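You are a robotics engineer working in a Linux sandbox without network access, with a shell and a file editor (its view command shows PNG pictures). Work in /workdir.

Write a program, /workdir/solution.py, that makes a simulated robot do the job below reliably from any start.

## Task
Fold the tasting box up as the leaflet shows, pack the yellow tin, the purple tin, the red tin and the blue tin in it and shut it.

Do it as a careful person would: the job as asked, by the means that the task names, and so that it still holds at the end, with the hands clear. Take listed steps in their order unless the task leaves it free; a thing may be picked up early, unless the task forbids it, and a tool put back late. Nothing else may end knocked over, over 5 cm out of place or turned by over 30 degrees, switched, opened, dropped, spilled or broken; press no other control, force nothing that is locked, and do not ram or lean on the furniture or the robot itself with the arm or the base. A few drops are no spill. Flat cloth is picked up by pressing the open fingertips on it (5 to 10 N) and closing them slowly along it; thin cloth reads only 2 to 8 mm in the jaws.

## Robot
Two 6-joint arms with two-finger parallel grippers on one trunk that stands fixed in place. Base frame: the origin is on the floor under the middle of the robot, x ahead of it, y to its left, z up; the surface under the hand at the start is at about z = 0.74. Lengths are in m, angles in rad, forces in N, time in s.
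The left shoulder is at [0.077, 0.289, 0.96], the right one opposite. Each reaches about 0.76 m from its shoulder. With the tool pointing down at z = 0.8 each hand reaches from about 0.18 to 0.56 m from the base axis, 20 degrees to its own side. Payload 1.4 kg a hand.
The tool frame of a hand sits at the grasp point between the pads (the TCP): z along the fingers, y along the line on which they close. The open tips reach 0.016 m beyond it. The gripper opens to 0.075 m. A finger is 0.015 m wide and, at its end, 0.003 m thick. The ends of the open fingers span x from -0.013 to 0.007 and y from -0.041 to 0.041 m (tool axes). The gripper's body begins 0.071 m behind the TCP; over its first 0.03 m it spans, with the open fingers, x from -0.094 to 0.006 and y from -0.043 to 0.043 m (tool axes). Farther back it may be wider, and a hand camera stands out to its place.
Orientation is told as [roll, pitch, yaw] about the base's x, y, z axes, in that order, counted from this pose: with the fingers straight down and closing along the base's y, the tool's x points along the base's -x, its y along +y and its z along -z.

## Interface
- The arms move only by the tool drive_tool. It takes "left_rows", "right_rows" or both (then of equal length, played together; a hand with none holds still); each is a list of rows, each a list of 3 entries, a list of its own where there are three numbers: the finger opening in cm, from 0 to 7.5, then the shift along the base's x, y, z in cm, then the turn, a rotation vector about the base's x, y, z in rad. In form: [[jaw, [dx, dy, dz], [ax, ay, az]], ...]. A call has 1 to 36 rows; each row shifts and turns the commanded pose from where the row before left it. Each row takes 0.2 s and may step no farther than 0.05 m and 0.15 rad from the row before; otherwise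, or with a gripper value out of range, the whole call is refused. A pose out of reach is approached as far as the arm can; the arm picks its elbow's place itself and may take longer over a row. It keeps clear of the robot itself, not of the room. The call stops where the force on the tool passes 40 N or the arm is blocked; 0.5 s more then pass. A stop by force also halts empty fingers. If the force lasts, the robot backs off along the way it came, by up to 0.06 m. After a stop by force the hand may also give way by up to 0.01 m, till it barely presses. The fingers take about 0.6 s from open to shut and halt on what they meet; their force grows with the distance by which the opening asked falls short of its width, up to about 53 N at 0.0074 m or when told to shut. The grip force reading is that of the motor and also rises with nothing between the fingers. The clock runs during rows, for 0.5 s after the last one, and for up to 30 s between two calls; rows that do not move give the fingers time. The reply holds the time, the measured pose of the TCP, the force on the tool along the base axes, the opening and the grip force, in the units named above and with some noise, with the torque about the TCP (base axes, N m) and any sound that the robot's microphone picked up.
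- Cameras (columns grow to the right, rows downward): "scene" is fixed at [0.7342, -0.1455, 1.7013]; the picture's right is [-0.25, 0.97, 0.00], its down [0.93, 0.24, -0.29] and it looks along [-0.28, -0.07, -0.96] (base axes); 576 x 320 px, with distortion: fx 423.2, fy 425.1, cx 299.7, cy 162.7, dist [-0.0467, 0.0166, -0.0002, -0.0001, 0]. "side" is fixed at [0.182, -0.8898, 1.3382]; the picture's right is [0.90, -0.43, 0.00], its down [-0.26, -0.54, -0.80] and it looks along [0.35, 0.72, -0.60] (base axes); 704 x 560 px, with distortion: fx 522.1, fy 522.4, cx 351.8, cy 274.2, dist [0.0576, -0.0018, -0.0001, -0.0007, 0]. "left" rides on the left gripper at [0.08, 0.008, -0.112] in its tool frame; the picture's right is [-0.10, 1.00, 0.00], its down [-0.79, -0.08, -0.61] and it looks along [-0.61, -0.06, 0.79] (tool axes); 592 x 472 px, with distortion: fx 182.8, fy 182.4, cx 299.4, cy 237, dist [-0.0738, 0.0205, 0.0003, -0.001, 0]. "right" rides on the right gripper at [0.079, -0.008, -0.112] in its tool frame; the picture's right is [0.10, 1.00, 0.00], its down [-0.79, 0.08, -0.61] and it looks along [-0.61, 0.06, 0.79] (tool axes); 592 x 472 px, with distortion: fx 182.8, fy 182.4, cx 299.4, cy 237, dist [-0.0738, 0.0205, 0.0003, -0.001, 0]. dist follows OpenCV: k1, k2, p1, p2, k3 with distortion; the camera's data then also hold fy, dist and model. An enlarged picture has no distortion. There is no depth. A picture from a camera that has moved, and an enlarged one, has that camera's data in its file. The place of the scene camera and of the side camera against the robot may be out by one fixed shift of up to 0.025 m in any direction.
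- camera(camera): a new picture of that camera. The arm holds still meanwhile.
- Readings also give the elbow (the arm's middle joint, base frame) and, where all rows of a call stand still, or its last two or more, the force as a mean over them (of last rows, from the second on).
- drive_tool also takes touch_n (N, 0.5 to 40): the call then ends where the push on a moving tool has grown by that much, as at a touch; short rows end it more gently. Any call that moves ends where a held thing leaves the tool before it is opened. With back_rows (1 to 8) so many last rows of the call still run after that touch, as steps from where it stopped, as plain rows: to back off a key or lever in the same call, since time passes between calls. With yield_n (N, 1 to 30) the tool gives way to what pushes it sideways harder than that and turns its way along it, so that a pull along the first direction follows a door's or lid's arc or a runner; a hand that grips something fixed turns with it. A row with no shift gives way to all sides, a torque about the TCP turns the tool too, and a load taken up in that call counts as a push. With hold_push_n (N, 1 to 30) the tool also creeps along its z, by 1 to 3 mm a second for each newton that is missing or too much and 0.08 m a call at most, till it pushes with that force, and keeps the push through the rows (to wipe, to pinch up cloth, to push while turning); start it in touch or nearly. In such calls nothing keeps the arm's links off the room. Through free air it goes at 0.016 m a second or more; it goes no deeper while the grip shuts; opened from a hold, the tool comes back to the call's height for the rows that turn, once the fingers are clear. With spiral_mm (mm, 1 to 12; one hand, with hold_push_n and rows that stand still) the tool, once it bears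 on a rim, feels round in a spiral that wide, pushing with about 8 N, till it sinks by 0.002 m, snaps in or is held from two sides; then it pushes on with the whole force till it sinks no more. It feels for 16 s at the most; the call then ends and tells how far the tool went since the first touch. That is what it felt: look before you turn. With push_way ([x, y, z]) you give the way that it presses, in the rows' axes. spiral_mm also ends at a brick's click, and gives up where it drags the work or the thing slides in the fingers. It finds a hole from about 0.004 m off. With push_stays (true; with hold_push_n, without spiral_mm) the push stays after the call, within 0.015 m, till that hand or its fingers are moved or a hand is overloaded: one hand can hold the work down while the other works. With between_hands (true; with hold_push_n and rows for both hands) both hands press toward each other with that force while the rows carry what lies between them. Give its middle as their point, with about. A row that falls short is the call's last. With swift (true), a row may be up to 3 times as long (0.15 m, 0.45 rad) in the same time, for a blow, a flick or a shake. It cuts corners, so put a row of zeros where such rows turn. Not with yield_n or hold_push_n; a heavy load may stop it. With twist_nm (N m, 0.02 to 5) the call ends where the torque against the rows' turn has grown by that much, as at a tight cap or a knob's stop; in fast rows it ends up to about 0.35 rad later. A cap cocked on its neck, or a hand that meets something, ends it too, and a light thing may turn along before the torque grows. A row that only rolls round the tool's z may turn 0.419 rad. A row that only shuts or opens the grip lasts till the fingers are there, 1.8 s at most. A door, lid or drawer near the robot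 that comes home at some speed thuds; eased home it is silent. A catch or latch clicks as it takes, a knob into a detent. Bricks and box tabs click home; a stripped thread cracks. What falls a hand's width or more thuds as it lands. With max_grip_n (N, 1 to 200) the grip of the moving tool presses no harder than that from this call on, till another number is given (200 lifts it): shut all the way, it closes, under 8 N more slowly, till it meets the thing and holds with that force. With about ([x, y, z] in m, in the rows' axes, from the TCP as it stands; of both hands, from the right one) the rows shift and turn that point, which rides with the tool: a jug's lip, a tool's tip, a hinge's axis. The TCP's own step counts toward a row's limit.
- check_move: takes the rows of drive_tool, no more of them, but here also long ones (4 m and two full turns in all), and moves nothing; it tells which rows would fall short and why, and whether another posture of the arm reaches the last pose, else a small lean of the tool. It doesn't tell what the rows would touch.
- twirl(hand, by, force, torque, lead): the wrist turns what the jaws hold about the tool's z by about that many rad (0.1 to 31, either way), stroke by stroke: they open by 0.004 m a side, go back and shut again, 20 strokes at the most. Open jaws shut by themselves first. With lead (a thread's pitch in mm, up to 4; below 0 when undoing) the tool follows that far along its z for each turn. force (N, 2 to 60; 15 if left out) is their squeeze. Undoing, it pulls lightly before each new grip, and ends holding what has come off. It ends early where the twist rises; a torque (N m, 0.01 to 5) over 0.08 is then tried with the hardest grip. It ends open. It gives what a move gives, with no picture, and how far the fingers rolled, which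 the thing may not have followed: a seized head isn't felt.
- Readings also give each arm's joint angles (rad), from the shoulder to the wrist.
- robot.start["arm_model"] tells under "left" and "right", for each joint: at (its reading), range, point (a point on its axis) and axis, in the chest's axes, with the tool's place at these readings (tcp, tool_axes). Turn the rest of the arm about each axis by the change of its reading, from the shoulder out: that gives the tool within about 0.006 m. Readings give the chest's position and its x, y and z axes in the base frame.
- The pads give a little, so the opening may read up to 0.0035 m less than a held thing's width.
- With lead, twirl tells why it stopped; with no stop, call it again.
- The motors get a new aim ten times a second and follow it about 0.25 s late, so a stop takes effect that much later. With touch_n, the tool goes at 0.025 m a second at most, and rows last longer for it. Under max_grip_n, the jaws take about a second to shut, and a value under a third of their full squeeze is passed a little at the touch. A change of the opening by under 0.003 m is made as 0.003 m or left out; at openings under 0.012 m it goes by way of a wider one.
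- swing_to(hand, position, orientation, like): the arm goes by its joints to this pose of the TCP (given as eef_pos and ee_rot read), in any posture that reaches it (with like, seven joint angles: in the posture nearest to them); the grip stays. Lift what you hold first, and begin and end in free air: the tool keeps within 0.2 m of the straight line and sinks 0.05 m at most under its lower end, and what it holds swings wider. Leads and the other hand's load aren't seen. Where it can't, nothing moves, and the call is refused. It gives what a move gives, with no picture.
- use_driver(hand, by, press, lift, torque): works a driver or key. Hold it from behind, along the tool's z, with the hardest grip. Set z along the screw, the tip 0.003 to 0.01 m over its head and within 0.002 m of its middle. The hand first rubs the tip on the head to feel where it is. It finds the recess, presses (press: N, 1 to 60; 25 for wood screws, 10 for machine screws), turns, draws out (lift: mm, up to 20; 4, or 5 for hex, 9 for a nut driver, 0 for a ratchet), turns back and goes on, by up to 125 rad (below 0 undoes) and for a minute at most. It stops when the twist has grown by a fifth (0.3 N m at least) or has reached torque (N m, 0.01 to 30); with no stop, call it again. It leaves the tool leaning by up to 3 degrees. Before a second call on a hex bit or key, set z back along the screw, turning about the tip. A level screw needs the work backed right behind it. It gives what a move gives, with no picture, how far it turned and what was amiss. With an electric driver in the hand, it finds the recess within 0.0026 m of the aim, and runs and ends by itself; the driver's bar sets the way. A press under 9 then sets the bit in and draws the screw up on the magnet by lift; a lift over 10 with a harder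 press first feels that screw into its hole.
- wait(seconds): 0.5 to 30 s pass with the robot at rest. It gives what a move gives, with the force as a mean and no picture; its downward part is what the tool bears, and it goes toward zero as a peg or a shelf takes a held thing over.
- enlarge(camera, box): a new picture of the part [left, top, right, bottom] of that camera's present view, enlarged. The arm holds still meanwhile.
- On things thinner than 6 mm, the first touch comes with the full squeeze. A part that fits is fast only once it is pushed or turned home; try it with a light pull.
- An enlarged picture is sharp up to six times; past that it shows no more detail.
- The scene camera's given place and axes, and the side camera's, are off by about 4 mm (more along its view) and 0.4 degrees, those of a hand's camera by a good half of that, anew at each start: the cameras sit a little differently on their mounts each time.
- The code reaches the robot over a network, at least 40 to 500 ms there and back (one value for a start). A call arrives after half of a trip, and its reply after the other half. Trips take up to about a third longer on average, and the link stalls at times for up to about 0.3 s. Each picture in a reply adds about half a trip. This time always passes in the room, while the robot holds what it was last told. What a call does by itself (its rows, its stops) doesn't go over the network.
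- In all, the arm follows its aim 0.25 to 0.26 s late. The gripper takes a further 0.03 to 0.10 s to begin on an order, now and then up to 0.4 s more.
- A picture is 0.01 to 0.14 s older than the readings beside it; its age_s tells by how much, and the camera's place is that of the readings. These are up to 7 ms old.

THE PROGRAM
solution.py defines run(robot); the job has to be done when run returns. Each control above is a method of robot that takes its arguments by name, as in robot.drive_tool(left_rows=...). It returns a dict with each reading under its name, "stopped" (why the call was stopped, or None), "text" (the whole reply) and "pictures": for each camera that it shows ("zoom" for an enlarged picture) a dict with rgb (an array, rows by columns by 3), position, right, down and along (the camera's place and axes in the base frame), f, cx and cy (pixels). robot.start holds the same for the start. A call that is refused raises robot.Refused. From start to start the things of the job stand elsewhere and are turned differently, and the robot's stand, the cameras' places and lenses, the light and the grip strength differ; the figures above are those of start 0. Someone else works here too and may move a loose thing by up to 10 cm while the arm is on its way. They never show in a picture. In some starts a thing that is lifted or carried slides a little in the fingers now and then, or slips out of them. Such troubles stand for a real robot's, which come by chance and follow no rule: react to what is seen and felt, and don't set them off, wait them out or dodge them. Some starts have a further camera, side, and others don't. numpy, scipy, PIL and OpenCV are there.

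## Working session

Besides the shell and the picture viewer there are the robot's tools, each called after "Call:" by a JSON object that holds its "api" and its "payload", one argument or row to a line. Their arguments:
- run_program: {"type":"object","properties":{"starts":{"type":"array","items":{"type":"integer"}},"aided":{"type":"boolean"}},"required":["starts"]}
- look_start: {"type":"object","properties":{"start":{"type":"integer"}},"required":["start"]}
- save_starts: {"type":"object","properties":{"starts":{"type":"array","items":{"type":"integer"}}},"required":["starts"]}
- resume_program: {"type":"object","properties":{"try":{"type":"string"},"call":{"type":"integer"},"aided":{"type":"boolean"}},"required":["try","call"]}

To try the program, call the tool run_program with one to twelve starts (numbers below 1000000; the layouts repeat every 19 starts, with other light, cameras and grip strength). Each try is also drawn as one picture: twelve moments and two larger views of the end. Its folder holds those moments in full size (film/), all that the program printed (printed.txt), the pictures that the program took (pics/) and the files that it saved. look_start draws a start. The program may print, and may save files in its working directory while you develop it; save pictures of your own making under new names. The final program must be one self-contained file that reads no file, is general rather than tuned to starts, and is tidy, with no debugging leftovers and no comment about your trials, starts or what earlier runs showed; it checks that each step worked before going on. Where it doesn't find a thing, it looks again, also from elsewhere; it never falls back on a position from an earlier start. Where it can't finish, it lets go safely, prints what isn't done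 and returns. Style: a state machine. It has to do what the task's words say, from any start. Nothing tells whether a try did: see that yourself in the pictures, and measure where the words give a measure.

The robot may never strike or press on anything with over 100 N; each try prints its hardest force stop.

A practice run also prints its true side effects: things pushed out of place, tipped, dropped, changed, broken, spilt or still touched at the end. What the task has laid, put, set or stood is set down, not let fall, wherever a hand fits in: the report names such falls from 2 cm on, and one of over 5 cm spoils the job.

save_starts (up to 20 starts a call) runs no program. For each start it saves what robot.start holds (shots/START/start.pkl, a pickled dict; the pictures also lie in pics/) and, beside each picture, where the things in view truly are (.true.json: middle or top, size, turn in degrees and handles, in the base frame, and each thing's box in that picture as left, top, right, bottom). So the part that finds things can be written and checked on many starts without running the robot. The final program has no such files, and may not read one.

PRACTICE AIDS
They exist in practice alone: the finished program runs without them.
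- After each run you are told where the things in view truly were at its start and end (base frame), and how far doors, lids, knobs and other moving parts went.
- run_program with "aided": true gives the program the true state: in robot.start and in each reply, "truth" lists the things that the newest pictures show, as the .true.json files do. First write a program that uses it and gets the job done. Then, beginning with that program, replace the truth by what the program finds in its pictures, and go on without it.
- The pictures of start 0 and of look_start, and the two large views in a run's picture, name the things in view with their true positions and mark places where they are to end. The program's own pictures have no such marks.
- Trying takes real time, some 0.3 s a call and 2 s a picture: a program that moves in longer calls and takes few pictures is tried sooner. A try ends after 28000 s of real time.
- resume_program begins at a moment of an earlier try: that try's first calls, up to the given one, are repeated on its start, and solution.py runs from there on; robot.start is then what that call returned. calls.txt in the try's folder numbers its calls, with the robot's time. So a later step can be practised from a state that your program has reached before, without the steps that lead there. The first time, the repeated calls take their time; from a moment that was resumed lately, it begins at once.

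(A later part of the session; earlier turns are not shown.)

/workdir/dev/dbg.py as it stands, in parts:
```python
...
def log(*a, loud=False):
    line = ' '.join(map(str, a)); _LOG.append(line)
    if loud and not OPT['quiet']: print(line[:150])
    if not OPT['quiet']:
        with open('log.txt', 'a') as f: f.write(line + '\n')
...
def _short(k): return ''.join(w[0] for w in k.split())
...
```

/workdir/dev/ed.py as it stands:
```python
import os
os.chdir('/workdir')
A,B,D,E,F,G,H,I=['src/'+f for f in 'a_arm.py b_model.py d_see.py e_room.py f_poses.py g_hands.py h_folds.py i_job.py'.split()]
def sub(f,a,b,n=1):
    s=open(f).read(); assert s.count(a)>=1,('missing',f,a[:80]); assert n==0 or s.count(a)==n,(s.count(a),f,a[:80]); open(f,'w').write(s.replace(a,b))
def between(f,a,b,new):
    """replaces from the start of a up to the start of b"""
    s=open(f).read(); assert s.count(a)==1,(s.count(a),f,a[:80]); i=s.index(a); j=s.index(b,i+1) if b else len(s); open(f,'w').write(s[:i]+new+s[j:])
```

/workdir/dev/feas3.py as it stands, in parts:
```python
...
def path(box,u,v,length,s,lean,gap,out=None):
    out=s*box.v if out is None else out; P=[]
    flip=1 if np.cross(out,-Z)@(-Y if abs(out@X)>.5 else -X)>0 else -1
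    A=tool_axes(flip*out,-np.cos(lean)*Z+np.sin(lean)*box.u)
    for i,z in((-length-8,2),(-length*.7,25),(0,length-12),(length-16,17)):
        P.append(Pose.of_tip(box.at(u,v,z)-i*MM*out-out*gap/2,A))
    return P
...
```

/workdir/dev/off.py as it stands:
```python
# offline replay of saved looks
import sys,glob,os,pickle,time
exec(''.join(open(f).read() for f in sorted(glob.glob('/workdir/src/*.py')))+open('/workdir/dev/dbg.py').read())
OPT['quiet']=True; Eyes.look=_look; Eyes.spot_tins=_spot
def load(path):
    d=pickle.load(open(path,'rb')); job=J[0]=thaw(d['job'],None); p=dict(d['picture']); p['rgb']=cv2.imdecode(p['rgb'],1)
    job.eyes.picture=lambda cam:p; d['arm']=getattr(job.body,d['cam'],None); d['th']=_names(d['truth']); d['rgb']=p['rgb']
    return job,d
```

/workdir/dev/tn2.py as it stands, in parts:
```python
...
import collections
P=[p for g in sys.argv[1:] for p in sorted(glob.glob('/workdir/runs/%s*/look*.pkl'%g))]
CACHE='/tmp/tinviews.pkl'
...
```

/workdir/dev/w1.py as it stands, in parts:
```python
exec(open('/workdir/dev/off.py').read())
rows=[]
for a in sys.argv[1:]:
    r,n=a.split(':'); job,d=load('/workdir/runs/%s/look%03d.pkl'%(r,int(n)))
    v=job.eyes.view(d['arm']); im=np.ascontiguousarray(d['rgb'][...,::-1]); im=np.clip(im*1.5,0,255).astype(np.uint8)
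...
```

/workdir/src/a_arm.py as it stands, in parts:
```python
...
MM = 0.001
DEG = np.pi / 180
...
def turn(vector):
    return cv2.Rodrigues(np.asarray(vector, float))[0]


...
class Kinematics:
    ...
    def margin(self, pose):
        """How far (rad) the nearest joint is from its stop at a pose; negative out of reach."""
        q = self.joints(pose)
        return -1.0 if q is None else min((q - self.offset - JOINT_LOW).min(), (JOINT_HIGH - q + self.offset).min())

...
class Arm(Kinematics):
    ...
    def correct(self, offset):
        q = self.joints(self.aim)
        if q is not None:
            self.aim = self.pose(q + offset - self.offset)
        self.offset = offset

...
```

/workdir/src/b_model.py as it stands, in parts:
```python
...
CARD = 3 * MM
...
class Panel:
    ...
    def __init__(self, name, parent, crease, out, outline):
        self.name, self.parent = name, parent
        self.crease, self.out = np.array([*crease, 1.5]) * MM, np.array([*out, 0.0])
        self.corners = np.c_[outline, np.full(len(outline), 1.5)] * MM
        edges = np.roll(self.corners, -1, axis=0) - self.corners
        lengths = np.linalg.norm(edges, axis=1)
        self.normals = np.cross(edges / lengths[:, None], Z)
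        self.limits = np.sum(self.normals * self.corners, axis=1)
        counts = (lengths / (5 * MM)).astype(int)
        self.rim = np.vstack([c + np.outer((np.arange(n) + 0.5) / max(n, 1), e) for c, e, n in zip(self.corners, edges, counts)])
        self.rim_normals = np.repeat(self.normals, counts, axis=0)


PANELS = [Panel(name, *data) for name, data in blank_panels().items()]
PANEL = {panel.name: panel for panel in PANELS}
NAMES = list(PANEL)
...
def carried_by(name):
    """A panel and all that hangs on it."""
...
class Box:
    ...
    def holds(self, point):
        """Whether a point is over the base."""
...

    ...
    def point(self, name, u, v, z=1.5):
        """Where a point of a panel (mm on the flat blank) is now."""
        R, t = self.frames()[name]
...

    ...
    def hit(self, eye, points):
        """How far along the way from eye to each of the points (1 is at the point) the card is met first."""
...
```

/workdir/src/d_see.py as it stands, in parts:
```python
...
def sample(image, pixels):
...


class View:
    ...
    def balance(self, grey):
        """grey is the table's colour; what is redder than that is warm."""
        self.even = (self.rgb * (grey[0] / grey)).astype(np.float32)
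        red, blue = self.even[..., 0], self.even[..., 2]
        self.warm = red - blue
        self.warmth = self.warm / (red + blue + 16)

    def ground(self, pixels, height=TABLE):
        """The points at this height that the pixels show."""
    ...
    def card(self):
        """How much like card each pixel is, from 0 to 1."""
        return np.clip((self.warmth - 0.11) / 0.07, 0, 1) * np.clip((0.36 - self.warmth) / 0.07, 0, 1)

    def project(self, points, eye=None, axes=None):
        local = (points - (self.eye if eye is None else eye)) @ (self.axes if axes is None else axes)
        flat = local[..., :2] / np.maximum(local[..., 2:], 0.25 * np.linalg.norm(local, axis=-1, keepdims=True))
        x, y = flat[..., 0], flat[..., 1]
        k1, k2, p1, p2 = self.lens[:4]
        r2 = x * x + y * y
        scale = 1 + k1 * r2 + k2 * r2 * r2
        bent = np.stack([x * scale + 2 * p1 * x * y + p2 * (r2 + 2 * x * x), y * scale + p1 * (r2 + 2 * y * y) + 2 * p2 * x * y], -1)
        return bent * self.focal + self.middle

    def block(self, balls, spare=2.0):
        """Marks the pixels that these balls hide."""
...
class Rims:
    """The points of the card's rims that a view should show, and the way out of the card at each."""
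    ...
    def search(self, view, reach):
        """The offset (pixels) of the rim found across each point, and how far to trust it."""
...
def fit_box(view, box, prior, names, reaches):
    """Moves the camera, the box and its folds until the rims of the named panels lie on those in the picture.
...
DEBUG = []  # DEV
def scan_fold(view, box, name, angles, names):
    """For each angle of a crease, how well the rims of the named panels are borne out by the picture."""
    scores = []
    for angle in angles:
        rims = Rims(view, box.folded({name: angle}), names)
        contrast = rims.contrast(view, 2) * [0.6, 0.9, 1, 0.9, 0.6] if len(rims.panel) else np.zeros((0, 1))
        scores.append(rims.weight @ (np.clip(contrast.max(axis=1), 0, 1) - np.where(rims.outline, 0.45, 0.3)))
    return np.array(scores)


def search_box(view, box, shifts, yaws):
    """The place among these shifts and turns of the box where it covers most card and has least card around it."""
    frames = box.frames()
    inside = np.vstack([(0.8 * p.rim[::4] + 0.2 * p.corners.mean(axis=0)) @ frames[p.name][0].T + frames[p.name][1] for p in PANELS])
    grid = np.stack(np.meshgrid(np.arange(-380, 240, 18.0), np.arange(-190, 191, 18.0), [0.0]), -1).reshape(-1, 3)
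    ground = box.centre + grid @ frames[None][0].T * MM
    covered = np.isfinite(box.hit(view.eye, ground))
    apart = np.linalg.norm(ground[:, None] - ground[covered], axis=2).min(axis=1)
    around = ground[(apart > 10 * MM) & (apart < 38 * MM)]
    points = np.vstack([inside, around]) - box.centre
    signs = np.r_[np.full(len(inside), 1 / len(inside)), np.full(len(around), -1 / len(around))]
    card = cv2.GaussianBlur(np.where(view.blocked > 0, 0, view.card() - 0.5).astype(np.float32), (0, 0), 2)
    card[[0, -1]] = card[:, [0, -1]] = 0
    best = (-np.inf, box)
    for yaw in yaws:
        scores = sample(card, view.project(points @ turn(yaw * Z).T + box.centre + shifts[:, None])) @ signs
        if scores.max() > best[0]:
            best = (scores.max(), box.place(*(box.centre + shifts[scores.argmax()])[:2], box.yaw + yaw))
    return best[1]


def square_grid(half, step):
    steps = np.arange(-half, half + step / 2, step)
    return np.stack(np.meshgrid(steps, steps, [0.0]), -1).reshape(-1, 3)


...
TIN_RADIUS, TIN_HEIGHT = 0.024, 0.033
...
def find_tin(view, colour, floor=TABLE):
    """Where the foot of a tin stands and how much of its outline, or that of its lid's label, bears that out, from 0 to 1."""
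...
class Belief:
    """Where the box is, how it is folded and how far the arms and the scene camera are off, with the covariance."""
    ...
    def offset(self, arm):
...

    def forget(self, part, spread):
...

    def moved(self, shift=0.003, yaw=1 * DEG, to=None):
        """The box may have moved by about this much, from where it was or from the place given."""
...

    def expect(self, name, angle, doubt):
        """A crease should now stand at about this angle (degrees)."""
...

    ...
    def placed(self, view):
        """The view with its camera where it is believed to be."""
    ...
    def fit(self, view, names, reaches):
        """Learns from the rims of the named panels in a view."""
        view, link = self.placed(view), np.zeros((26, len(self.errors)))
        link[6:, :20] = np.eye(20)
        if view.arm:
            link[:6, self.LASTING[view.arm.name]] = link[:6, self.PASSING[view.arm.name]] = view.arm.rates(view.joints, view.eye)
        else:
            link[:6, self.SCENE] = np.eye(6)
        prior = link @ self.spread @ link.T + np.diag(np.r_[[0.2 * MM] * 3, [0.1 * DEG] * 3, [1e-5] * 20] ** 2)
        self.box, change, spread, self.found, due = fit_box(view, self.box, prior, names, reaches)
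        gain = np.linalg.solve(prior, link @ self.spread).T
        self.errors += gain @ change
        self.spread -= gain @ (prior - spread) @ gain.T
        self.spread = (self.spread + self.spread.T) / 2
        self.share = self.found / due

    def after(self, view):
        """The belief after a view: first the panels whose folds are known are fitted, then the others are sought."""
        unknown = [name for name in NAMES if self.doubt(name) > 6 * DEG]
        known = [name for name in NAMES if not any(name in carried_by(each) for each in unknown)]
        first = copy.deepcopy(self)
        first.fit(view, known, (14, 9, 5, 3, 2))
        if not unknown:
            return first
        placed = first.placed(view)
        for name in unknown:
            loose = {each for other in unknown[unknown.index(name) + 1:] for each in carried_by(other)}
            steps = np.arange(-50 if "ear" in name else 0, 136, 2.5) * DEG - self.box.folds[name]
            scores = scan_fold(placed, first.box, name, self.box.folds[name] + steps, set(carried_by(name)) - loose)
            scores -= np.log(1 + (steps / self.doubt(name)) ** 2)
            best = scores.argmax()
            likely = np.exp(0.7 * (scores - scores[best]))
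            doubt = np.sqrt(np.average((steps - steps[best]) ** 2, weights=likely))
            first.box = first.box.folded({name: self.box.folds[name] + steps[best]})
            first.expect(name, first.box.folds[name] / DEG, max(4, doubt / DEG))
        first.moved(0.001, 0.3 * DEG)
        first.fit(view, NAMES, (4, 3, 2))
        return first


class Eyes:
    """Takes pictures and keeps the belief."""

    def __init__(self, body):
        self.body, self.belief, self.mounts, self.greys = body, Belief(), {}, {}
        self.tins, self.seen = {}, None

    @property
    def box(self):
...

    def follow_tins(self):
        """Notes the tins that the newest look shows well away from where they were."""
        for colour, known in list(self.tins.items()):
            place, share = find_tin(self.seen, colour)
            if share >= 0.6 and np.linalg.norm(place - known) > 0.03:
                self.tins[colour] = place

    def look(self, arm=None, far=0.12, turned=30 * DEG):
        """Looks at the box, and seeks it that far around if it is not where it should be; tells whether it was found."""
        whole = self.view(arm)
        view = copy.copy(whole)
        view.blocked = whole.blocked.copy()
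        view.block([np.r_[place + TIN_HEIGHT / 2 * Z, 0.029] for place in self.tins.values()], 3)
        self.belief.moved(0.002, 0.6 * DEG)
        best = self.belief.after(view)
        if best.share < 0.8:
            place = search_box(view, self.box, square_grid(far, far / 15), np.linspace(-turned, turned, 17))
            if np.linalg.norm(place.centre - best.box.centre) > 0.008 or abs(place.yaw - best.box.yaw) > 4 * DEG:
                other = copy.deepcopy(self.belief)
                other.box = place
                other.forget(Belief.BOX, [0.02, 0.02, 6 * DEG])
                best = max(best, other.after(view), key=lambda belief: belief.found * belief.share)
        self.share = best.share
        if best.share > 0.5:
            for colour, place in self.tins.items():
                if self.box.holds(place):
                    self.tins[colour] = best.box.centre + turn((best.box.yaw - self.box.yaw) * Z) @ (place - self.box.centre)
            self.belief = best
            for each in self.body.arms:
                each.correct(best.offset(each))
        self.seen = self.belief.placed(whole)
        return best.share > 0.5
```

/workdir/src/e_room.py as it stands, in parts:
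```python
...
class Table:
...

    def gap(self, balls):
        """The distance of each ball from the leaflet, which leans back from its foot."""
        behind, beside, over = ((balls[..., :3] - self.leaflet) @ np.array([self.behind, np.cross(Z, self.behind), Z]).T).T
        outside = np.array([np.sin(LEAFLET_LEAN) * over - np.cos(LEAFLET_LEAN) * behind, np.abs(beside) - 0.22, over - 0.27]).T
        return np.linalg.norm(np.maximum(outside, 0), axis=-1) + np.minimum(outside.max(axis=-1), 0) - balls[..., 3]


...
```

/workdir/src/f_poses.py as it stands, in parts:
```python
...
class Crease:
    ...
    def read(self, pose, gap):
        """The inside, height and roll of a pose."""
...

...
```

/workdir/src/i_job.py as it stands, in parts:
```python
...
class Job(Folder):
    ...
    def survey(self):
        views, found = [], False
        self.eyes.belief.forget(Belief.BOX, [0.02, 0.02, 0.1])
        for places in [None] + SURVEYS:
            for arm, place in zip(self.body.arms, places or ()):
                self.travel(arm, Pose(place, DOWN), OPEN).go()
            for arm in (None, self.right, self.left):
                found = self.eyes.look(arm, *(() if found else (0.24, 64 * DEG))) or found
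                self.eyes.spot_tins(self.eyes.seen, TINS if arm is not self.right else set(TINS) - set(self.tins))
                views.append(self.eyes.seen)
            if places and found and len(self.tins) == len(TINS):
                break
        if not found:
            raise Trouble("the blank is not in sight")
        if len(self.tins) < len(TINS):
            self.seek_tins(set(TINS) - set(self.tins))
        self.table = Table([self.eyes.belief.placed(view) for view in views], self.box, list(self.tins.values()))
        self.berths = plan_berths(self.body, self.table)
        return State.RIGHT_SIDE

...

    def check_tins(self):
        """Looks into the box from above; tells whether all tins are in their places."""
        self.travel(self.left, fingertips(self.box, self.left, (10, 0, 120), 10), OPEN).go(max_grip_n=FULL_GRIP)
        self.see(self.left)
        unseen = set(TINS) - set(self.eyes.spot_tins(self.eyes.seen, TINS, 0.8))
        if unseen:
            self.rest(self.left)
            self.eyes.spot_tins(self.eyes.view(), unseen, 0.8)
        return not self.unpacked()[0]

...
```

View /tmp/m.png

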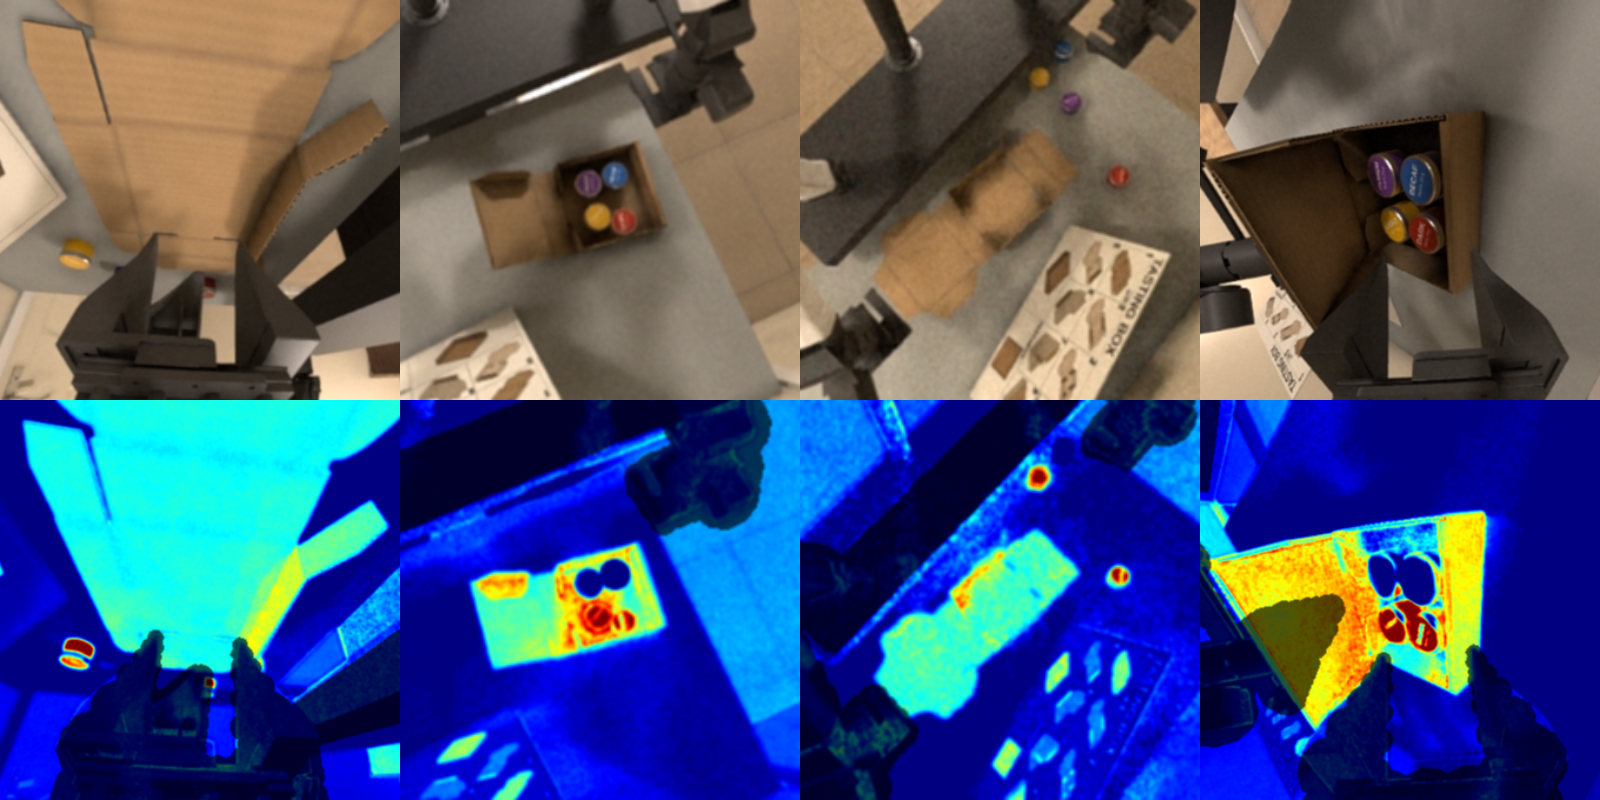

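```bash
cd /workdir && cp -r src /tmp/src_068 && sed -n 1,75p src/a_arm.py && cat dev/b.py | head -60
```

```text
"""Folds the tasting box, packs the four tins in it and shuts it."""
import contextlib
import copy
import enum
import re

import cv2
import numpy as np
from scipy.optimize import least_squares
from scipy.spatial.transform import Rotation

X, Y, Z = np.eye(3)
MM = 0.001
DEG = np.pi / 180
TABLE = 0.74
DOWN = np.diag([-1.0, 1.0, -1.0])


class Trouble(Exception):
    """A step did not work."""


def turn(vector):
    return cv2.Rodrigues(np.asarray(vector, float))[0]


def turn_of(matrix):
    return Rotation.from_matrix(matrix).as_rotvec()


def unit(vector):
    return np.asarray(vector, float) / np.linalg.norm(vector)


def heading(angle):
    return np.array([np.cos(angle), np.sin(angle), 0.0])


def wrap(angle):
    return (angle + np.pi) % (2 * np.pi) - np.pi


# ---------------------------------------------------------------- the arms

JOINT_LOW = np.array([-2.58, -1.53, 0.45, -1.535, -1.535, -2.059])
JOINT_HIGH = np.array([2.58, 2.05, 3.054, 1.535, 1.535, 2.059])
JOINT_STIFFNESS = np.array([80.0, 80.0, 80.0, 10.0, 10.0, 10.0])
JOINT_FLEX = np.array([0.0005, 0.0005, 0.0005, 0.009, 0.009, 0.009])
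HAND_WEIGHT, HAND_MIDDLE = np.array([0, 0, -9.0]), np.array([-0.04, 0, -0.11])
UPPER_ARM, FOREARM, FOREARM_RISE, WRIST = 0.264, 0.245, 0.06, 0.074
WRIST_TO_TCP = np.array([0.044, 0.0, 0.1663])
TIP = 0.016
OPEN = 0.075
ROW_TIME = 0.2


class Pose:
    """Place p and axes R of a TCP."""

    def __init__(self, p, R):
        self.p, self.R = np.array(p, float), np.array(R, float)

    @staticmethod
    def of_tip(tip, R):
        return Pose(tip - TIP * R[:, 2], R)

    @property
    def tip(self):
        return self.p + TIP * self.R[:, 2]

    def shifted(self, shift):
        return Pose(self.p + shift, self.R)

    def back(self, length):
        return self.shifted(-length * self.R[:, 2])
#!/usr/bin/env python3
# b.py [final] [fix=True] [until=state] [probe=a,b] [tries=n] [resume=RUN:state[_k]] [with=file]
import sys,glob,re,base64,os
os.chdir('/workdir')
src=''.join(open(f).read() for f in sorted(glob.glob('src/*.py'))); A=dict((a.split('=')+[''])[:2] for a in sys.argv[1:])
if 'final' in A:
    open('solution.py','w').write(''.join(l for l in src.splitlines(True) if '# DEV' not in l)); sys.exit()
if 'with' in A: src+=open(A.pop('with')).read()
src+=open('dev/dbg.py').read(); opt={}
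for k,v in A.items():
    if k=='resume':
        run,name=v.split(':'); d=glob.glob(f'runs/{run}*')[0]; name,n=(name[:-2],int(name[-1])) if name[-1].isdigit() else (name,0)
        opt[k]=base64.b64encode(open(f'{d}/save_{name}_{n}.bin','rb').read())
        t=[float(m) for m in re.findall(r'== %s t([\d.]+)'%name,open(d+'/log.txt').read())][n]; print(d,t)
        for l in open(d+'/calls.txt'):
            m=re.findall(r'\d+\.\d+',l)
            if m and -0.3<float(m[0])-t<4: print(l[:70].rstrip())
    else: opt[k]=v.split(',') if k in('probe','want','cams') else v if k=='until' else eval(v)
open('solution.py','w').write(src+'OPT.update(%r)\n'%opt)
```

```bash
cd /workdir && cat > /tmp/e.py <<'E'
exec(open('/workdir/dev/ed.py').read())
sub(B,'''        self.rim_normals = np.repeat(self.normals, counts, axis=0)
''','''        self.rim_normals = np.repeat(self.normals, counts, axis=0)
        self.hull = np.vstack([points + way * CARD / 2 * Z for points in (self.corners, self.rim[2::6]) for way in (1, -1)])
''')
sub(D,'''        self.warmth = self.warm / (red + blue + 16)
''','''        self.warmth = self.warm / (red + blue + 16)
        self.lit = red > 0.35 * grey[0]
''')
sub(D,'''    def project(self, points, eye=None, axes=None):
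        local = (points - (self.eye if eye is None else eye)) @ (self.axes if axes is None else axes)
''','''    def evidence(self, table):
        """How much each pixel speaks for card there, from -1 to 1; card colour counts where the bare table would be grey."""
        pixels = np.stack(np.meshgrid(np.arange(2.0, self.size[0], 4), np.arange(2.0, self.size[1], 4)), -1)
        bare = table.bare(self.ground(pixels.reshape(-1, 2))).reshape(pixels.shape[:2])
        bare = cv2.resize(bare.astype(np.float32), self.blocked.shape[::-1])
        like = np.clip((self.warmth - 0.13) / 0.05, -1, 1)
        return like * np.where(like > 0, (0.1 + 0.9 * bare) * (self.warmth < 0.46), self.lit & (self.blocked == 0))

    def project(self, points):
        local = (points - self.eye) @ self.axes
''')
between(D,'def scan_fold(','def search_box(','''class Witness:
    """Tells how well a view bears out a folded box: by the card it covers, and by the rims of the named panels."""

    def __init__(self, view, box, table, names):
        self.view, self.names = view, names
        area = (np.linalg.norm(box.centre - view.eye) / view.focal[0] / MM) ** 2
        self.evidence = (view.evidence(table) * area / AREA_UNIT).astype(np.float32)

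    def score(self, box):
        frames, covered = box.frames(), np.zeros(self.evidence.shape, np.uint8)
        hulls = [panel.hull @ frames[panel.name][0].T + frames[panel.name][1] for panel in PANELS]
        pixels = np.round(8 * self.view.project(np.vstack(hulls))).astype(np.int32)
        for outline in np.split(pixels, np.cumsum([len(hull) for hull in hulls[:-1]])):
            cv2.fillConvexPoly(covered, cv2.convexHull(outline), 1, shift=3)
        rims = Rims(self.view, box, self.names)
        contrast = rims.contrast(self.view, 2) * [0.6, 0.9, 1, 0.9, 0.6] if len(rims.panel) else np.zeros((0, 1))
        return (cv2.mean(self.evidence, covered)[0] * cv2.countNonZero(covered)
                + rims.weight @ (np.clip(contrast.max(axis=1), 0, 1) - np.where(rims.outline, 0.45, 0.3)))


AREA_UNIT, PRIOR = 30, 3


def search_folds(witnesses, box, doubts):
    """The box with the doubtful creases set as the witnesses and the old angles bear out best, and the doubts that are left."""
    names, known, left = list(doubts), {}, {}
    old, spread = np.array([box.folds[name] for name in names]), np.array(list(doubts.values()))
    lowest = np.array([-56 if "ear" in name else -9 for name in names]) * DEG

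    def merit(angles):
        key = tuple(np.round(angles / DEG, 1))
        if key not in known:
            folded = box.folded(dict(zip(names, angles)))
            known[key] = sum(witness.score(folded) for witness in witnesses) - PRIOR * np.log(1 + ((angles - old) / spread) ** 2).sum()
        return known[key]

    single = np.eye(len(names))
    paired = [single[names.index(panel.parent)] - way for panel, way in zip(map(PANEL.get, names), single)
              if panel.parent in names and panel.out @ PANEL[panel.parent].out > 0]
    best = old
    for steps in [np.arange(-130, 131, 10), np.arange(-130, 131, 10 / 3), np.arange(-20, 21, 10 / 3), np.arange(-8, 9) * 5 / 3]:
        for way in paired + list(single):
            line = best + np.outer(steps * DEG, way)
            line = line[((line > lowest) & (line < 125 * DEG) | (line == best)).all(axis=1)]
            merits = np.array([merit(angles) for angles in line])
            best = line[merits.argmax()]
            left[names[way.argmax()]] = np.sqrt(np.average(((line - best) @ way) ** 2, weights=np.exp(0.5 * (merits - merits.max()))))
    return box.folded(dict(zip(names, best))), left


''')
between(D,'    def after(self, view):','class Eyes:','''    def after(self, views, table):
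        """The belief after some views: first the panels whose folds are known are fitted, then the others are sought."""
        doubts = {name: self.doubt(name) for name in NAMES if self.doubt(name) > 3 * DEG}
        loose = {each for name in doubts for each in carried_by(name)}
        belief = copy.deepcopy(self)
        belief.fit_all(views, set(NAMES) - loose, (14, 9, 5, 3, 2))
        if doubts:
            witnesses = [Witness(belief.placed(view), belief.box, table, loose) for view in views]
            box, doubts = search_folds(witnesses, belief.box, doubts)
            for name, doubt in doubts.items():
                belief.expect(name, box.folds[name] / DEG, max(3.5, doubt / DEG))
            belief.fit_all(views, NAMES, (6, 4, 3, 2))
        return belief

    def fit_all(self, views, names, reaches):
        self.found, due = np.sum([self.fit(view, names, reaches) for view in views], axis=0)
        self.share = self.found / due


''')
sub(D,'''        """Learns from the rims of the named panels in a view."""
        view, link''','''        """Learns from the rims of the named panels in a view; tells how much of their outline was found and should have been."""
        self.moved(0.001, 0.3 * DEG)
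        view, link''')
sub(D,'''        self.box, change, spread, self.found, due = fit_box(''','''        self.box, change, spread, found, due = fit_box(''')
sub(D,'''        self.share = self.found / due


    def after''' if 0 else '''        self.spread = (self.spread + self.spread.T) / 2
        self.share = self.found / due
''','''        self.spread = (self.spread + self.spread.T) / 2
        return found, due
''')
sub(D,'''        self.tins, self.seen = {}, None
''','''        self.tins, self.table, self.seen = {}, None, []
''')
between(D,'    def follow_tins(self):','ZZZZ','') if 0 else None
s=open(D).read(); s=s[:s.index('    def follow_tins(self):')]+'''    def follow_tins(self):
        """Notes the tins that the newest look shows well away from where they were."""
        for colour, known in list(self.tins.items()):
            place, share = max((find_tin(view, colour) for view in self.seen), key=lambda pair: pair[1])
            if share >= 0.6 and np.linalg.norm(place - known) > 0.03:
                self.tins[colour] = place

    def look(self, cameras, far=0.12, turned=30 * DEG):
        """Looks at the box, and seeks it that far around if it is not where it should be; tells whether it was found."""
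        wholes, views = [self.view(camera) for camera in cameras], []
        for whole in wholes:
            views.append(copy.copy(whole))
            views[-1].blocked = whole.blocked.copy()
            views[-1].block([np.r_[place + TIN_HEIGHT / 2 * Z, 0.029] for place in self.tins.values()], 3)
        self.belief.moved(0.002, 0.6 * DEG)
        best = self.belief.after(views, self.table)
        if best.share < 0.8:
            place = search_box(views, best.box if best.share > 0.5 else self.box, square_grid(far, far / 15), np.linspace(-turned, turned, 17))
            if np.linalg.norm(place.centre - best.box.centre) > 0.008 or abs(place.yaw - best.box.yaw) > 4 * DEG:
                other = copy.deepcopy(self.belief)
                other.box = other.box.place(*place.centre[:2], place.yaw)
                other.forget(Belief.BOX, [0.02, 0.02, 6 * DEG])
                best = max(best, other.after(views, self.table), key=lambda belief: belief.found * belief.share)
        self.share = best.share
        if best.share > 0.5:
            for colour, place in self.tins.items():
                if self.box.holds(place):
                    self.tins[colour] = best.box.centre + turn((best.box.yaw - self.box.yaw) * Z) @ (place - self.box.centre)
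            self.belief = best
            for each in self.body.arms:
                each.correct(best.offset(each))
        self.seen = [self.belief.placed(whole) for whole in wholes]
        return best.share > 0.5
'''
open(D,'w').write(s)
between(D,'def search_box(','def square_grid','''def search_box(views, box, shifts, yaws):
    """The place among these shifts and turns of the box where it covers most card and has least card around it."""
    frames, scores = box.frames(), 0
    inside = np.vstack([(0.8 * p.rim[::4] + 0.2 * p.corners.mean(axis=0)) @ frames[p.name][0].T + frames[p.name][1] for p in PANELS])
    grid = np.stack(np.meshgrid(np.arange(-380, 240, 18.0), np.arange(-190, 191, 18.0), [0.0]), -1).reshape(-1, 3)
    ground = box.centre + grid @ frames[None][0].T * MM
    for view in views:
        covered = np.isfinite(box.hit(view.eye, ground))
        apart = np.linalg.norm(ground[:, None] - ground[covered], axis=2).min(axis=1)
        around = ground[(apart > 10 * MM) & (apart < 38 * MM)]
        points = np.vstack([inside, around]) - box.centre
        signs = np.r_[np.full(len(inside), 1 / len(inside)), np.full(len(around), -1 / len(around))]
        card = cv2.GaussianBlur(np.where(view.blocked > 0, 0, view.card() - 0.5).astype(np.float32), (0, 0), 2)
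        card[[0, -1]] = card[:, [0, -1]] = 0
        scores += np.array([sample(card, view.project(points @ turn(yaw * Z).T + box.centre + shifts[:, None])) @ signs for yaw in yaws])
    yaw, shift = np.unravel_index(scores.argmax(), scores.shape)
    return box.place(*(box.centre + shifts[shift])[:2], box.yaw + yaws[yaw])


''')
sub(D,"np.clip((0.36 - self.warmth) / 0.07, 0, 1)","np.clip((0.47 - self.warmth) / 0.07, 0, 1)")
sub(E,'''    def gap(self, balls):''','''    def bare(self, points):
        """Whether each point of the table's plane is on the table and before the leaflet."""
        return (self.margin(points) > 0.005) & ((points - self.leaflet) @ self.behind < -0.005) & (points[..., 1] > -0.55) & (points[..., 0] < 0.7)

    def gap(self, balls):''')
E
python3 /tmp/e.py && cat > dev/v1.py <<'E'
# offline: single-view fold estimation on saved looks with loose folds
exec(open('/workdir/dev/off.py').read())
import multiprocessing as mp
for a in sys.argv[2:]: exec(a)
def one(path):
    job,d=load(path)
    if not job.table or d['where'] in ('pick','carry','seek_tins','check_tins'): return
    e=job.eyes; e.table=job.table; loose=[n for n in NAMES if e.belief.doubt(n)>3*DEG]
    if not loose: return
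    old=dict(job.box.folds); t0=time.time(); e.look([d['arm']]); th=d['th']
    return path[14:-4].replace('start','').replace('/look',':'),d['where'],d['cam'][0],e.share,time.time()-t0,[(_short(n),old[n]/DEG,job.box.folds[n]/DEG,e.belief.doubt(n)/DEG,th[n]['now']) for n in loose if n in th]
files=sorted(f for r in sys.argv[1].split(',') for f in glob.glob('/workdir/runs/%s*/look*.pkl'%r))
R=[r for r in mp.Pool(2).map(one,files,8) if r]
pickle.dump(R,open('/tmp/v1.pkl','wb'))
E=np.array([abs(b-t) for r in R for _,o,b,s,t in r[5]]); print(len(R),'looks',len(E),'folds; >4',(E>4).sum(),'>8',(E>8).sum(),'>15',(E>15).sum(),'time',np.mean([r[4] for r in R]),max(r[4] for r in R))
for r in R:
    bad=['%s %.0f>%.0f~%.0f/%.0f'%x for x in r[5] if abs(x[2]-x[4])>6]
    if bad: print(*r[:3],'q%.2f'%r[3],*bad)
E
export OMP_NUM_THREADS=1; time python3 dev/v1.py 066,068
```

```text
227 looks 345 folds; >4 80 >8 26 >15 7 time 0.7353460137539498 4.001797437667847
066_1:039 lift_flap r q0.73 iw 19>8~2/1
066_1:067 take_stock s q0.88 t 19>32~3/20
066_1:081 tuck_in l q0.44 l 69>69~5/31
066_1:082 take_stock s q0.86 bw 48>15~2/21 rw 90>96~2/89
066_14:013 lift_flap r q0.94 ls 12>4~3/10
066_14:028 fold_ear r q0.78 rfe 86>77~2/85
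066_14:049 lift_flap r q0.93 t 19>16~2/8
066_14:052 fold_wing r q0.91 t 5>-11~1/-2
066_16:021 take_stock s q0.99 rbe -1>12~6/0
066_16:077 take_stock s q0.79 bw 87>7~2/43
066_17:018 raise_side r q0.93 rfe -30>-32~7/-39
066_17:021 raise_side r q0.96 lfe -30>-23~2/-14
066_17:056 lift_flap r q0.89 t 19>15~2/0
066_17:060 fold_wing r q0.76 t 5>-9~1/-3
066_2:021 raise_side r q0.95 lfe -30>-25~3/-10
066_2:023 raise_side r q0.95 lfe -30>-22~6/-11
066_2:041 lift_flap r q0.84 iw 19>6~2/-0
066_3:013 lift_flap r q0.96 ls 12>5~3/12
066_3:056 fold_wing r q0.90 lw 91>86~2/92
066_5:019 raise_side r q0.97 lfe -30>-24~2/-14
066_5:031 fold_ear r q0.78 rs 86>92~0/85 rfe 86>68~2/85
066_5:060 fold_wing r q0.86 lw 91>83~2/91
066_5:062 fold_wing r q0.82 t 5>5~1/-2
066_6:019 raise_side r q0.91 lfe -30>-25~2/-11
066_6:021 raise_side r q0.89 lfe -30>-21~2/-12
066_6:054 lift_flap r q0.91 t 19>15~3/3
066_6:060 fold_wing r q0.83 t 5>4~1/-3
066_8:036 take_stock s q0.97 iw 0>7~3/-0
066_8:061 watch_lid r q0.81 t 20>9~2/20
066_8:063 fold_wing r q0.81 t 5>-13~1/-3
066_9:023 raise_side r q0.96 rfe -30>-30~7/-39
066_9:025 raise_side r q0.95 lfe -30>-25~2/-14
066_9:056 lift_flap r q0.90 t 19>19~2/13
066_9:059 fold_wing r q0.83 t 5>12~0/-2
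068_1:036 lift_flap r q0.57 iw 13>37~2/9
068_1:058 fold_wing r q0.92 lw 85>89~2/82
068_1:060 fold_wing r q0.78 rw 91>92~3/86
068_1:065 take_stock s q0.86 bw 88>11~2/44 rw 86>75~3/86
068_1:070 tuck_in l q0.89 lw 46>46~3/80
068_1:071 take_stock s q0.83 bw 87>10~2/46 rw 85>78~3/86
068_1:072 take_stock l q0.76 rw 85>79~1/86
real	1m26.938s
user	2m40.923s
sys	0m5.667s
```

```bash
cd /workdir && cat > dev/v2.py <<'E'
# overlay: green = fitted rims, red = rims with true folds
exec(open('/workdir/dev/off.py').read())
ims=[]; S=2
for a in sys.argv[1:]:
    if ':' not in a: exec(a); continue
    r,n,*f=a.split(':'); r=r.replace('_','_start'); job,d=load('/workdir/runs/%s/look%03d.pkl'%(r,int(n)))
    e=job.eyes; e.table=job.table; e.look([d['arm']]); v=e.seen[0]; th=d['th']
    im=cv2.resize(np.clip(d['rgb'][...,::-1]*(110/np.median(d['rgb'])),0,255).astype(np.uint8),None,fx=4,fy=4,interpolation=cv2.INTER_CUBIC)
    tb=job.box.folded({k:t['now']*DEG for k,t in th.items() if k in NAMES})
    for b,c in ((tb,(0,0,255)),(job.box,(0,255,0))):
        for p in Rims(v,b,NAMES).pixels: cv2.circle(im,tuple(np.round(p*4+1.5).astype(int)),2,c,-1)
    name=[k for k in NAMES if _short(k)==f[0]][0] if f else 'base'; P=v.project(job.box.point(name,*(PANEL[name].corners.mean(0)/MM)))*4
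    h=int(f[1]) if len(f)>1 else 400
    im=cv2.resize(cv2.getRectSubPix(im,(2*h,2*h),(float(P[0]),float(P[1]))),(560,560),interpolation=cv2.INTER_AREA); cv2.putText(im,a,(5,18),0,0.6,(255,255,255),2); ims.append(im)
while len(ims)%3: ims.append(ims[0]*0)
cv2.imwrite('/tmp/m.png',np.vstack([np.hstack(ims[i:i+3]) for i in range(0,len(ims),3)]))
E
python3 dev/v2.py 066_17:56:t:450 066_1:39:iw:450 066_14:52:t:600 066_2:21:lfe:300 066_5:31:rfe:300 068_1:36:iw:450
```

```text
(no output)
```

View /tmp/m.png

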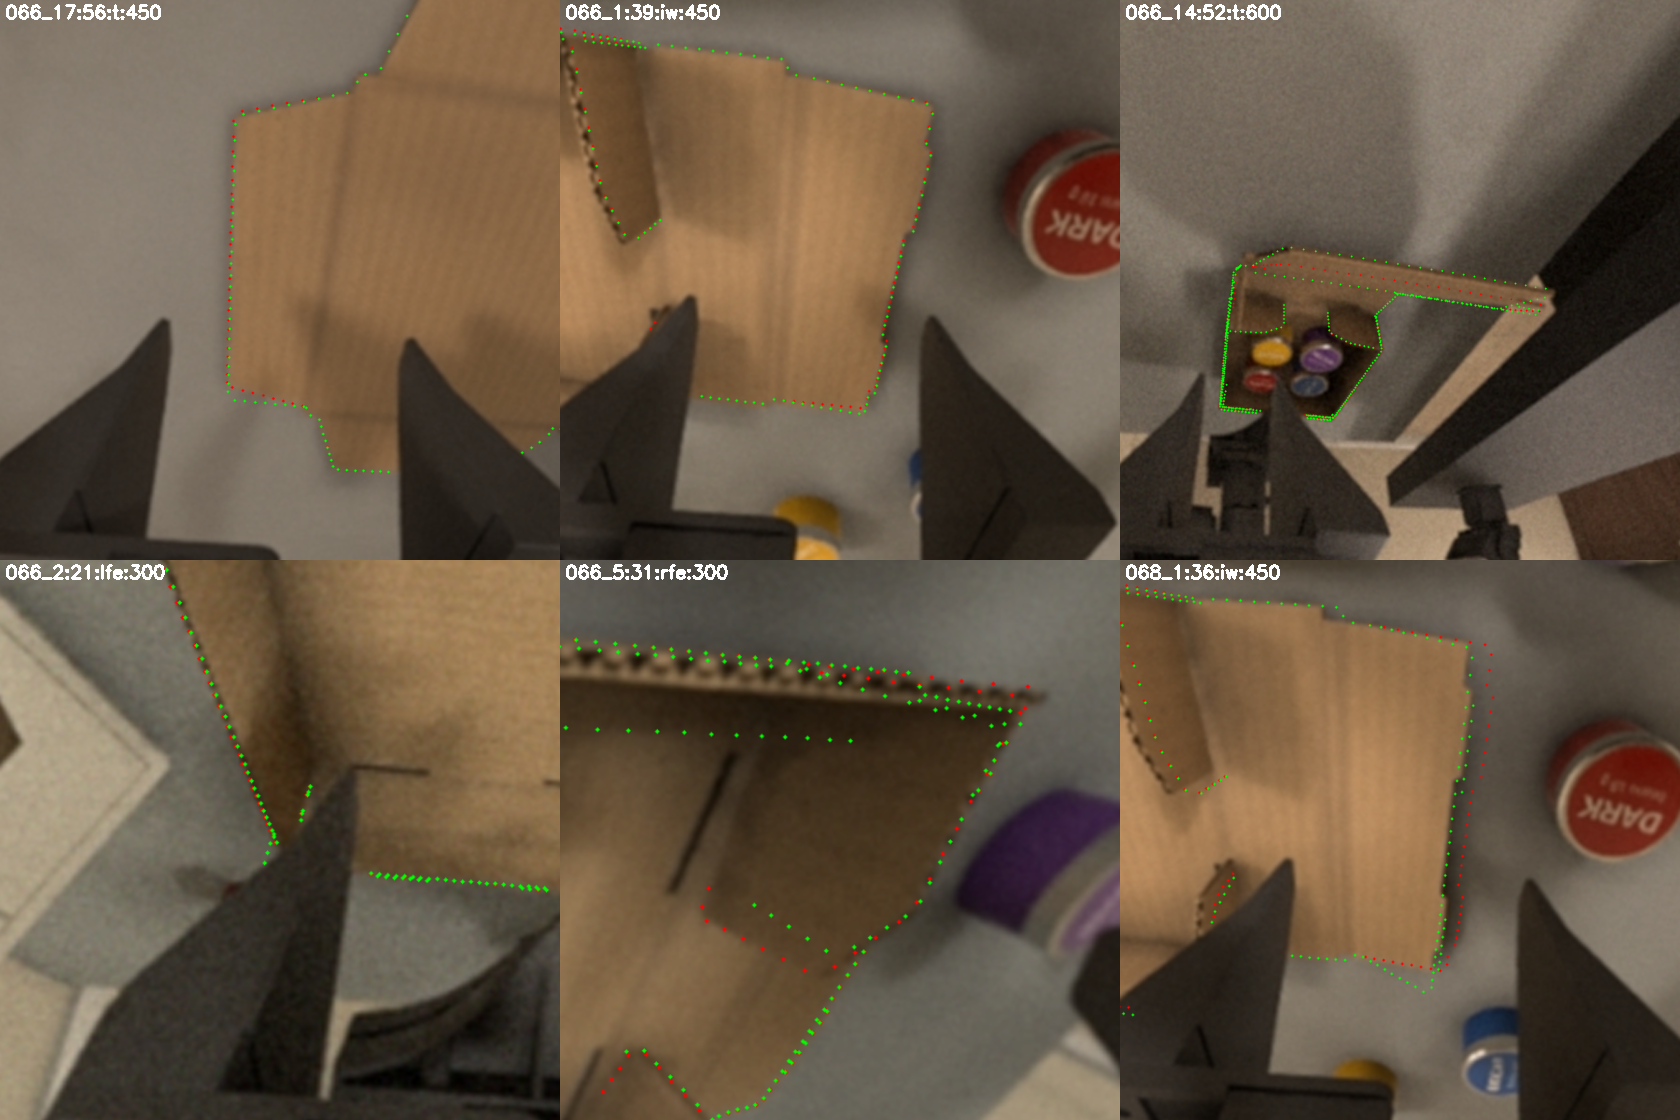

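```bash
cd /workdir && cat > dev/lf3.py <<'E'
import re,sys,glob,pickle
rows=[]
for run in sys.argv[1:]:
  for f in sorted(glob.glob('/workdir/runs/%s*/log.txt'%run)):
    L=open(f).read().split('\n')
    for i,l in enumerate(L):
        m=re.match(r' *\d+ roll_edge R g([\d.]+)/(\d+) at (\S+)',l)
        if m:
            k=next((x for x in L[i:i+8] if x.startswith('  look')),''); t=re.search(r'\b(rs|ls|iw|t)=(-?\d+)~\d+/(-?\d+)',k)
            if t: rows.append((t[1][-1],int(t[3]),m[1],m[2],f[14:17]))
for k in 'swt': print(k,' '.join('%d:g%s/%s'%r[1:4] for r in sorted(rows) if r[0]==k))
E
python3 dev/lf3.py 066; python3 dev/lf3.py 067 068
```

```text
s 
w 
t 
s 
w 9:g43.9/0
t 19:g39.6/3
```

```bash
cd /workdir && grep -h -B3 -A4 "roll_edge" runs/068_start1/log.txt runs/067*/log.txt | sed -E 's/ F [-0-9,]+//g' | cut -c1-150 | head -40; cat dev/lf2.py | head -30; python3 dev/lf2.py 066 | tail -70 | cut -c1-120
```

```text
   * t402 stopped in row 35 (right hand): the held thing left the tool; the commanded pose is now the measured one
     stop r cmd-read [ -60.822 -105.625  -97.504] [-0.453  0.191 -0.019] F [-0.1  0.2  0.1] gap 0.0432 0.0
   regain l [ 1.547 -0.369 -0.3  ] [ 1.347 -0.469 -0.2  ] [-0.003  0.     0.006] False t405
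 405 roll_edge R g43.9/0 at 153,7,10 P 0,0,-26 off 8,-3,-9
 408 lift_flap R g74.9/0 at 142,13,48 P 0,0,0 off -12,3,-10
   regain r [ -3.044 -11.336  -9.956] [-0.444 -1.336 -1.756] [-0.005  0.004 -0.006] False t409
 409 lift_flap R g74.9/0 at 155,10,67 P 0,0,0 off -1,0,-2
  look36 r q0.77 0.348 -0.089 87 err 7 -4 -1 iw=13~2/9 ls=83~0/90
--
 575 meet_edge R g70.6/0 at -299,0,11 P 0,0,0 off 1,0,2
 577 land<meet_edge R g70.2/0 at -301,0,1 P 0,0,-24 off 0,0,1
 578 meet_edge R g63.4/6 at -299,1,1 P 0,0,-24 off -2,1,1
 587 roll_edge R g39.6/3 at -299,5,18 P 0,0,-26 off -8,5,-1
 590 lift_flap R g74.9/0 at -303,0,56 P 0,0,0 off 0,0,-2
 591 lift_flap R g74.9/0 at -302,1,66 P 0,0,0 off 0,1,-2
  look55 r q0.93 0.391 0.070 83 err 12 -4 -0 t=20~2/19
== raise_lid t591.0
import glob,sys,re
for d in sorted(sum([glob.glob('/workdir/runs/%s*'%g) for g in sys.argv[1:]],[])):
    L=open(d+'/log.txt').read().split('\n'); out=[]
    for i,l in enumerate(L):
        if 'land<meet_edge R' in l:
            f=lambda l:re.search(r'g([\d.]+/\d+) at (\S+) P.* off (\S+)',l).groups()
            j=i+1
            while ' meet_edge R' in L[j] or L[j].startswith('!!'): j+=1
            m=[x for x in L[i+1:j] if x[0]!='!']; k=j
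            while ' lift_flap R' not in L[k]: k+=1
            a=f(l); kind='F' if int(a[1].split(',')[0])>100 else 'T' if int(a[1].split(',')[0])<-100 else 'R' if int(a[1].split(',')[1])>0 else 'L'
            if kind in 'FR': out.append('%s %s|%s|%s %s%s'%(kind,a[2],f(m[-1])[0] if m else '',f(L[k])[0],f(L[k])[2],' slip'+re.search(r'row (\d+)',L[j])[1] if 'left the tool' in L[j] else ''))
    print(d[-8:],'; '.join(out))
6_start1 R -4,-1,0|70.6/5|41.8/0 -1,-5,-3; F -1,1,2|66.6/17|41.0/0 5,-1,-4; F 0,2,1|71.3/4|41.8/0 6,0,-5; F -2,3,3|70.6/
_start14 R 1,1,3|67.3/8|39.6/0 1,-7,-4; F 1,0,2|62.9/5|43.7/12 12,0,-1
_start16 R -0,-1,1|68.1/6|39.2/0 -1,-5,-4; R -1,1,1|69.2/3|40.7/0 -2,-1,-3; F -1,2,0|68.4/13|43.3/11 14,-3,-2
_start17 R 0,-1,-1|68.7/9|41.2/0 0,-6,-4; F 1,1,0|69.1/4|42.0/0 4,3,-4; F -1,3,0|68.7/5|43.9/14 11,4,-1
6_start2 R 1,-1,3|64.7/5|39.3/0 1,-4,-3; F -1,2,3|65.3/8|43.6/0 6,-1,-5; F 2,2,2|69.3/4|43.6/0 -6,2,-10; F 2,4,4|69.3/5|
6_start3 R 1,-10,2|71.8/4|67.6/9 -1,2,-0; F -1,2,1|67.3/15|43.7/11 14,0,-2
6_start5 R 2,0,1|68.3/9|49.7/5 -2,10,-0; F 0,1,0|68.3/11|44.4/11 13,-1,-2
6_start6 R 1,1,1|68.3/12|65.1/10 -1,0,1; F -1,1,1|68.0/10|44.0/10 10,-0,-2
6_start8 R 0,-0,1|68.4/15|40.7/0 -0,-5,-3; F 1,1,2||44.0/9 14,-2,-2
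6_start9 R 3,3,-0|67.8/4|39.7/0 1,-6,-5; F 0,2,0|67.2/4|44.3/9 13,3,0
```

```bash
cd /workdir && cat > dev/st.py <<'E'
exec(open('/workdir/dev/off.py').read())
import collections
T=collections.defaultdict(list)
for f in sorted(f for r in sys.argv[1].split(',') for f in glob.glob('/workdir/runs/%s*/look*.pkl'%r)):
    job,d=load(f)
    if d['where'] in('take_stock','survey','pick','carry'): continue
    for n in NAMES:
        if n in d['th'] and job.eyes.belief.doubt(n)>1.6*DEG and abs(job.eyes.belief.doubt(n)/DEG*2-round(job.eyes.belief.doubt(n)/DEG*2))<1e-6 and 'now' in d['th'][n]: T[job.state.name[:9],d['where'],_short(n)].append((job.box.folds[n]/DEG,d['th'][n]['now']))
for k,v in T.items(): print(*k,'exp %.0f:'%np.median([a for a,b in v]),' '.join('%.0f'%b for a,b in sorted(v,key=lambda x:x[1])))
E
python3 dev/st.py 066,068
```

```text
RIGHT_SID lift_flap rs exp 12: 6 9 9 9 10 10 10 10 11 13 14
RIGHT_SID raise_side rs exp 91: 7 7 90 92 92 92 92 92 93 93 93 93
RIGHT_SID raise_side rfe exp -30: -42 -41 -40 -40 -40 -39 -39 -39 -39 -35 0 0
RIGHT_SID raise_side rbe exp -30: -42 -41 -40 -40 -40 -39 -39 -39 -39 -35 0 0
LEFT_SIDE lift_flap ls exp 12: 6 10 13
LEFT_SIDE raise_side ls exp 91: 85 86 86 87 87 87 87 88 89 89 90 90 91
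LEFT_SIDE raise_side lfe exp -30: -29 -28 -27 -26 -24 -14 -14 -14 -12 -11 -11 -10 -8
LEFT_SIDE raise_side lbe exp -30: -30 -29 -28 -27 -25 -14 -14 -14 -14 -13 -12 -12 -10
BACK_EARS fold_ear ls exp 89: 85 85 86 86 86 86 86 86 86 86
BACK_EARS fold_ear lbe exp 86: 84 84 84 85 85 85 85 85 85 85
BACK_EARS fold_ear rs exp 93: 86 86 86 86 86 86 86 86 86 86
BACK_EARS fold_ear rbe exp 86: 84 84 85 85 85 85 85 85 85 85
FRONT_EAR fold_ear ls exp 86: 83 83 83 84 84 84 84 84 84 85 86 86 86 87
FRONT_EAR fold_ear lfe exp 86: 78 79 79 80 82 84 84 85 85 85 85 86 86 88
FRONT_EAR fold_ear rs exp 86: 85 86 86 86 86 86 86 86 86 87
FRONT_EAR fold_ear rfe exp 86: 84 85 85 85 85 85 85 85 85 85
FRONT_WAL lift_flap iw exp 19: -0 -0 -0 -0 -0 0 0 1 9 12 12 13 13 13 13 14 14 15 15
LID lift_flap t exp 19: 0 3 8 13 13 19 19 19 19 19 20 21
LID watch_lid t exp 20: 10 15 15 20 20 20 20 20 21 22
WINGS fold_wing l exp 32: 16 17 18 19 20 28 31 31 33 36 37 37 38 40 42
WINGS fold_wing t exp 5: -3 -3 -3 -3 -3 -3 -3 -3 -3 -3 -3 -3 -3 -3 -3 -3 -2 -2 -2 -2 -2 3 5
WINGS fold_wing lw exp 91: 78 82 84 84 90 90 90 91 91 91 91 92
WINGS fold_wing rw exp 91: 48 86 87 89 89 89 89 90 90 90 90
TUCK watch_lid t exp 55: 52 53 53 53 53 53 53 53 53 54
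SHUT tuck_in bw exp 86: 48 85 85 87 87 88 89 90 90 90 90
SHUT tuck_in l exp 69: 31 36 38 41 63 64 64 64 67 71 72
RIGHT_SID lift_flap ls exp 12: 0 7 8 10 10 10 11 12 13 13
SHUT tuck_in t exp 52: 42 51 51 52 52 52 52 53 54
SHUT shut l exp 90: 95 95 95 95 95 95 95
SHUT shut t exp 86: 85 85 85 85 85 85 85
```

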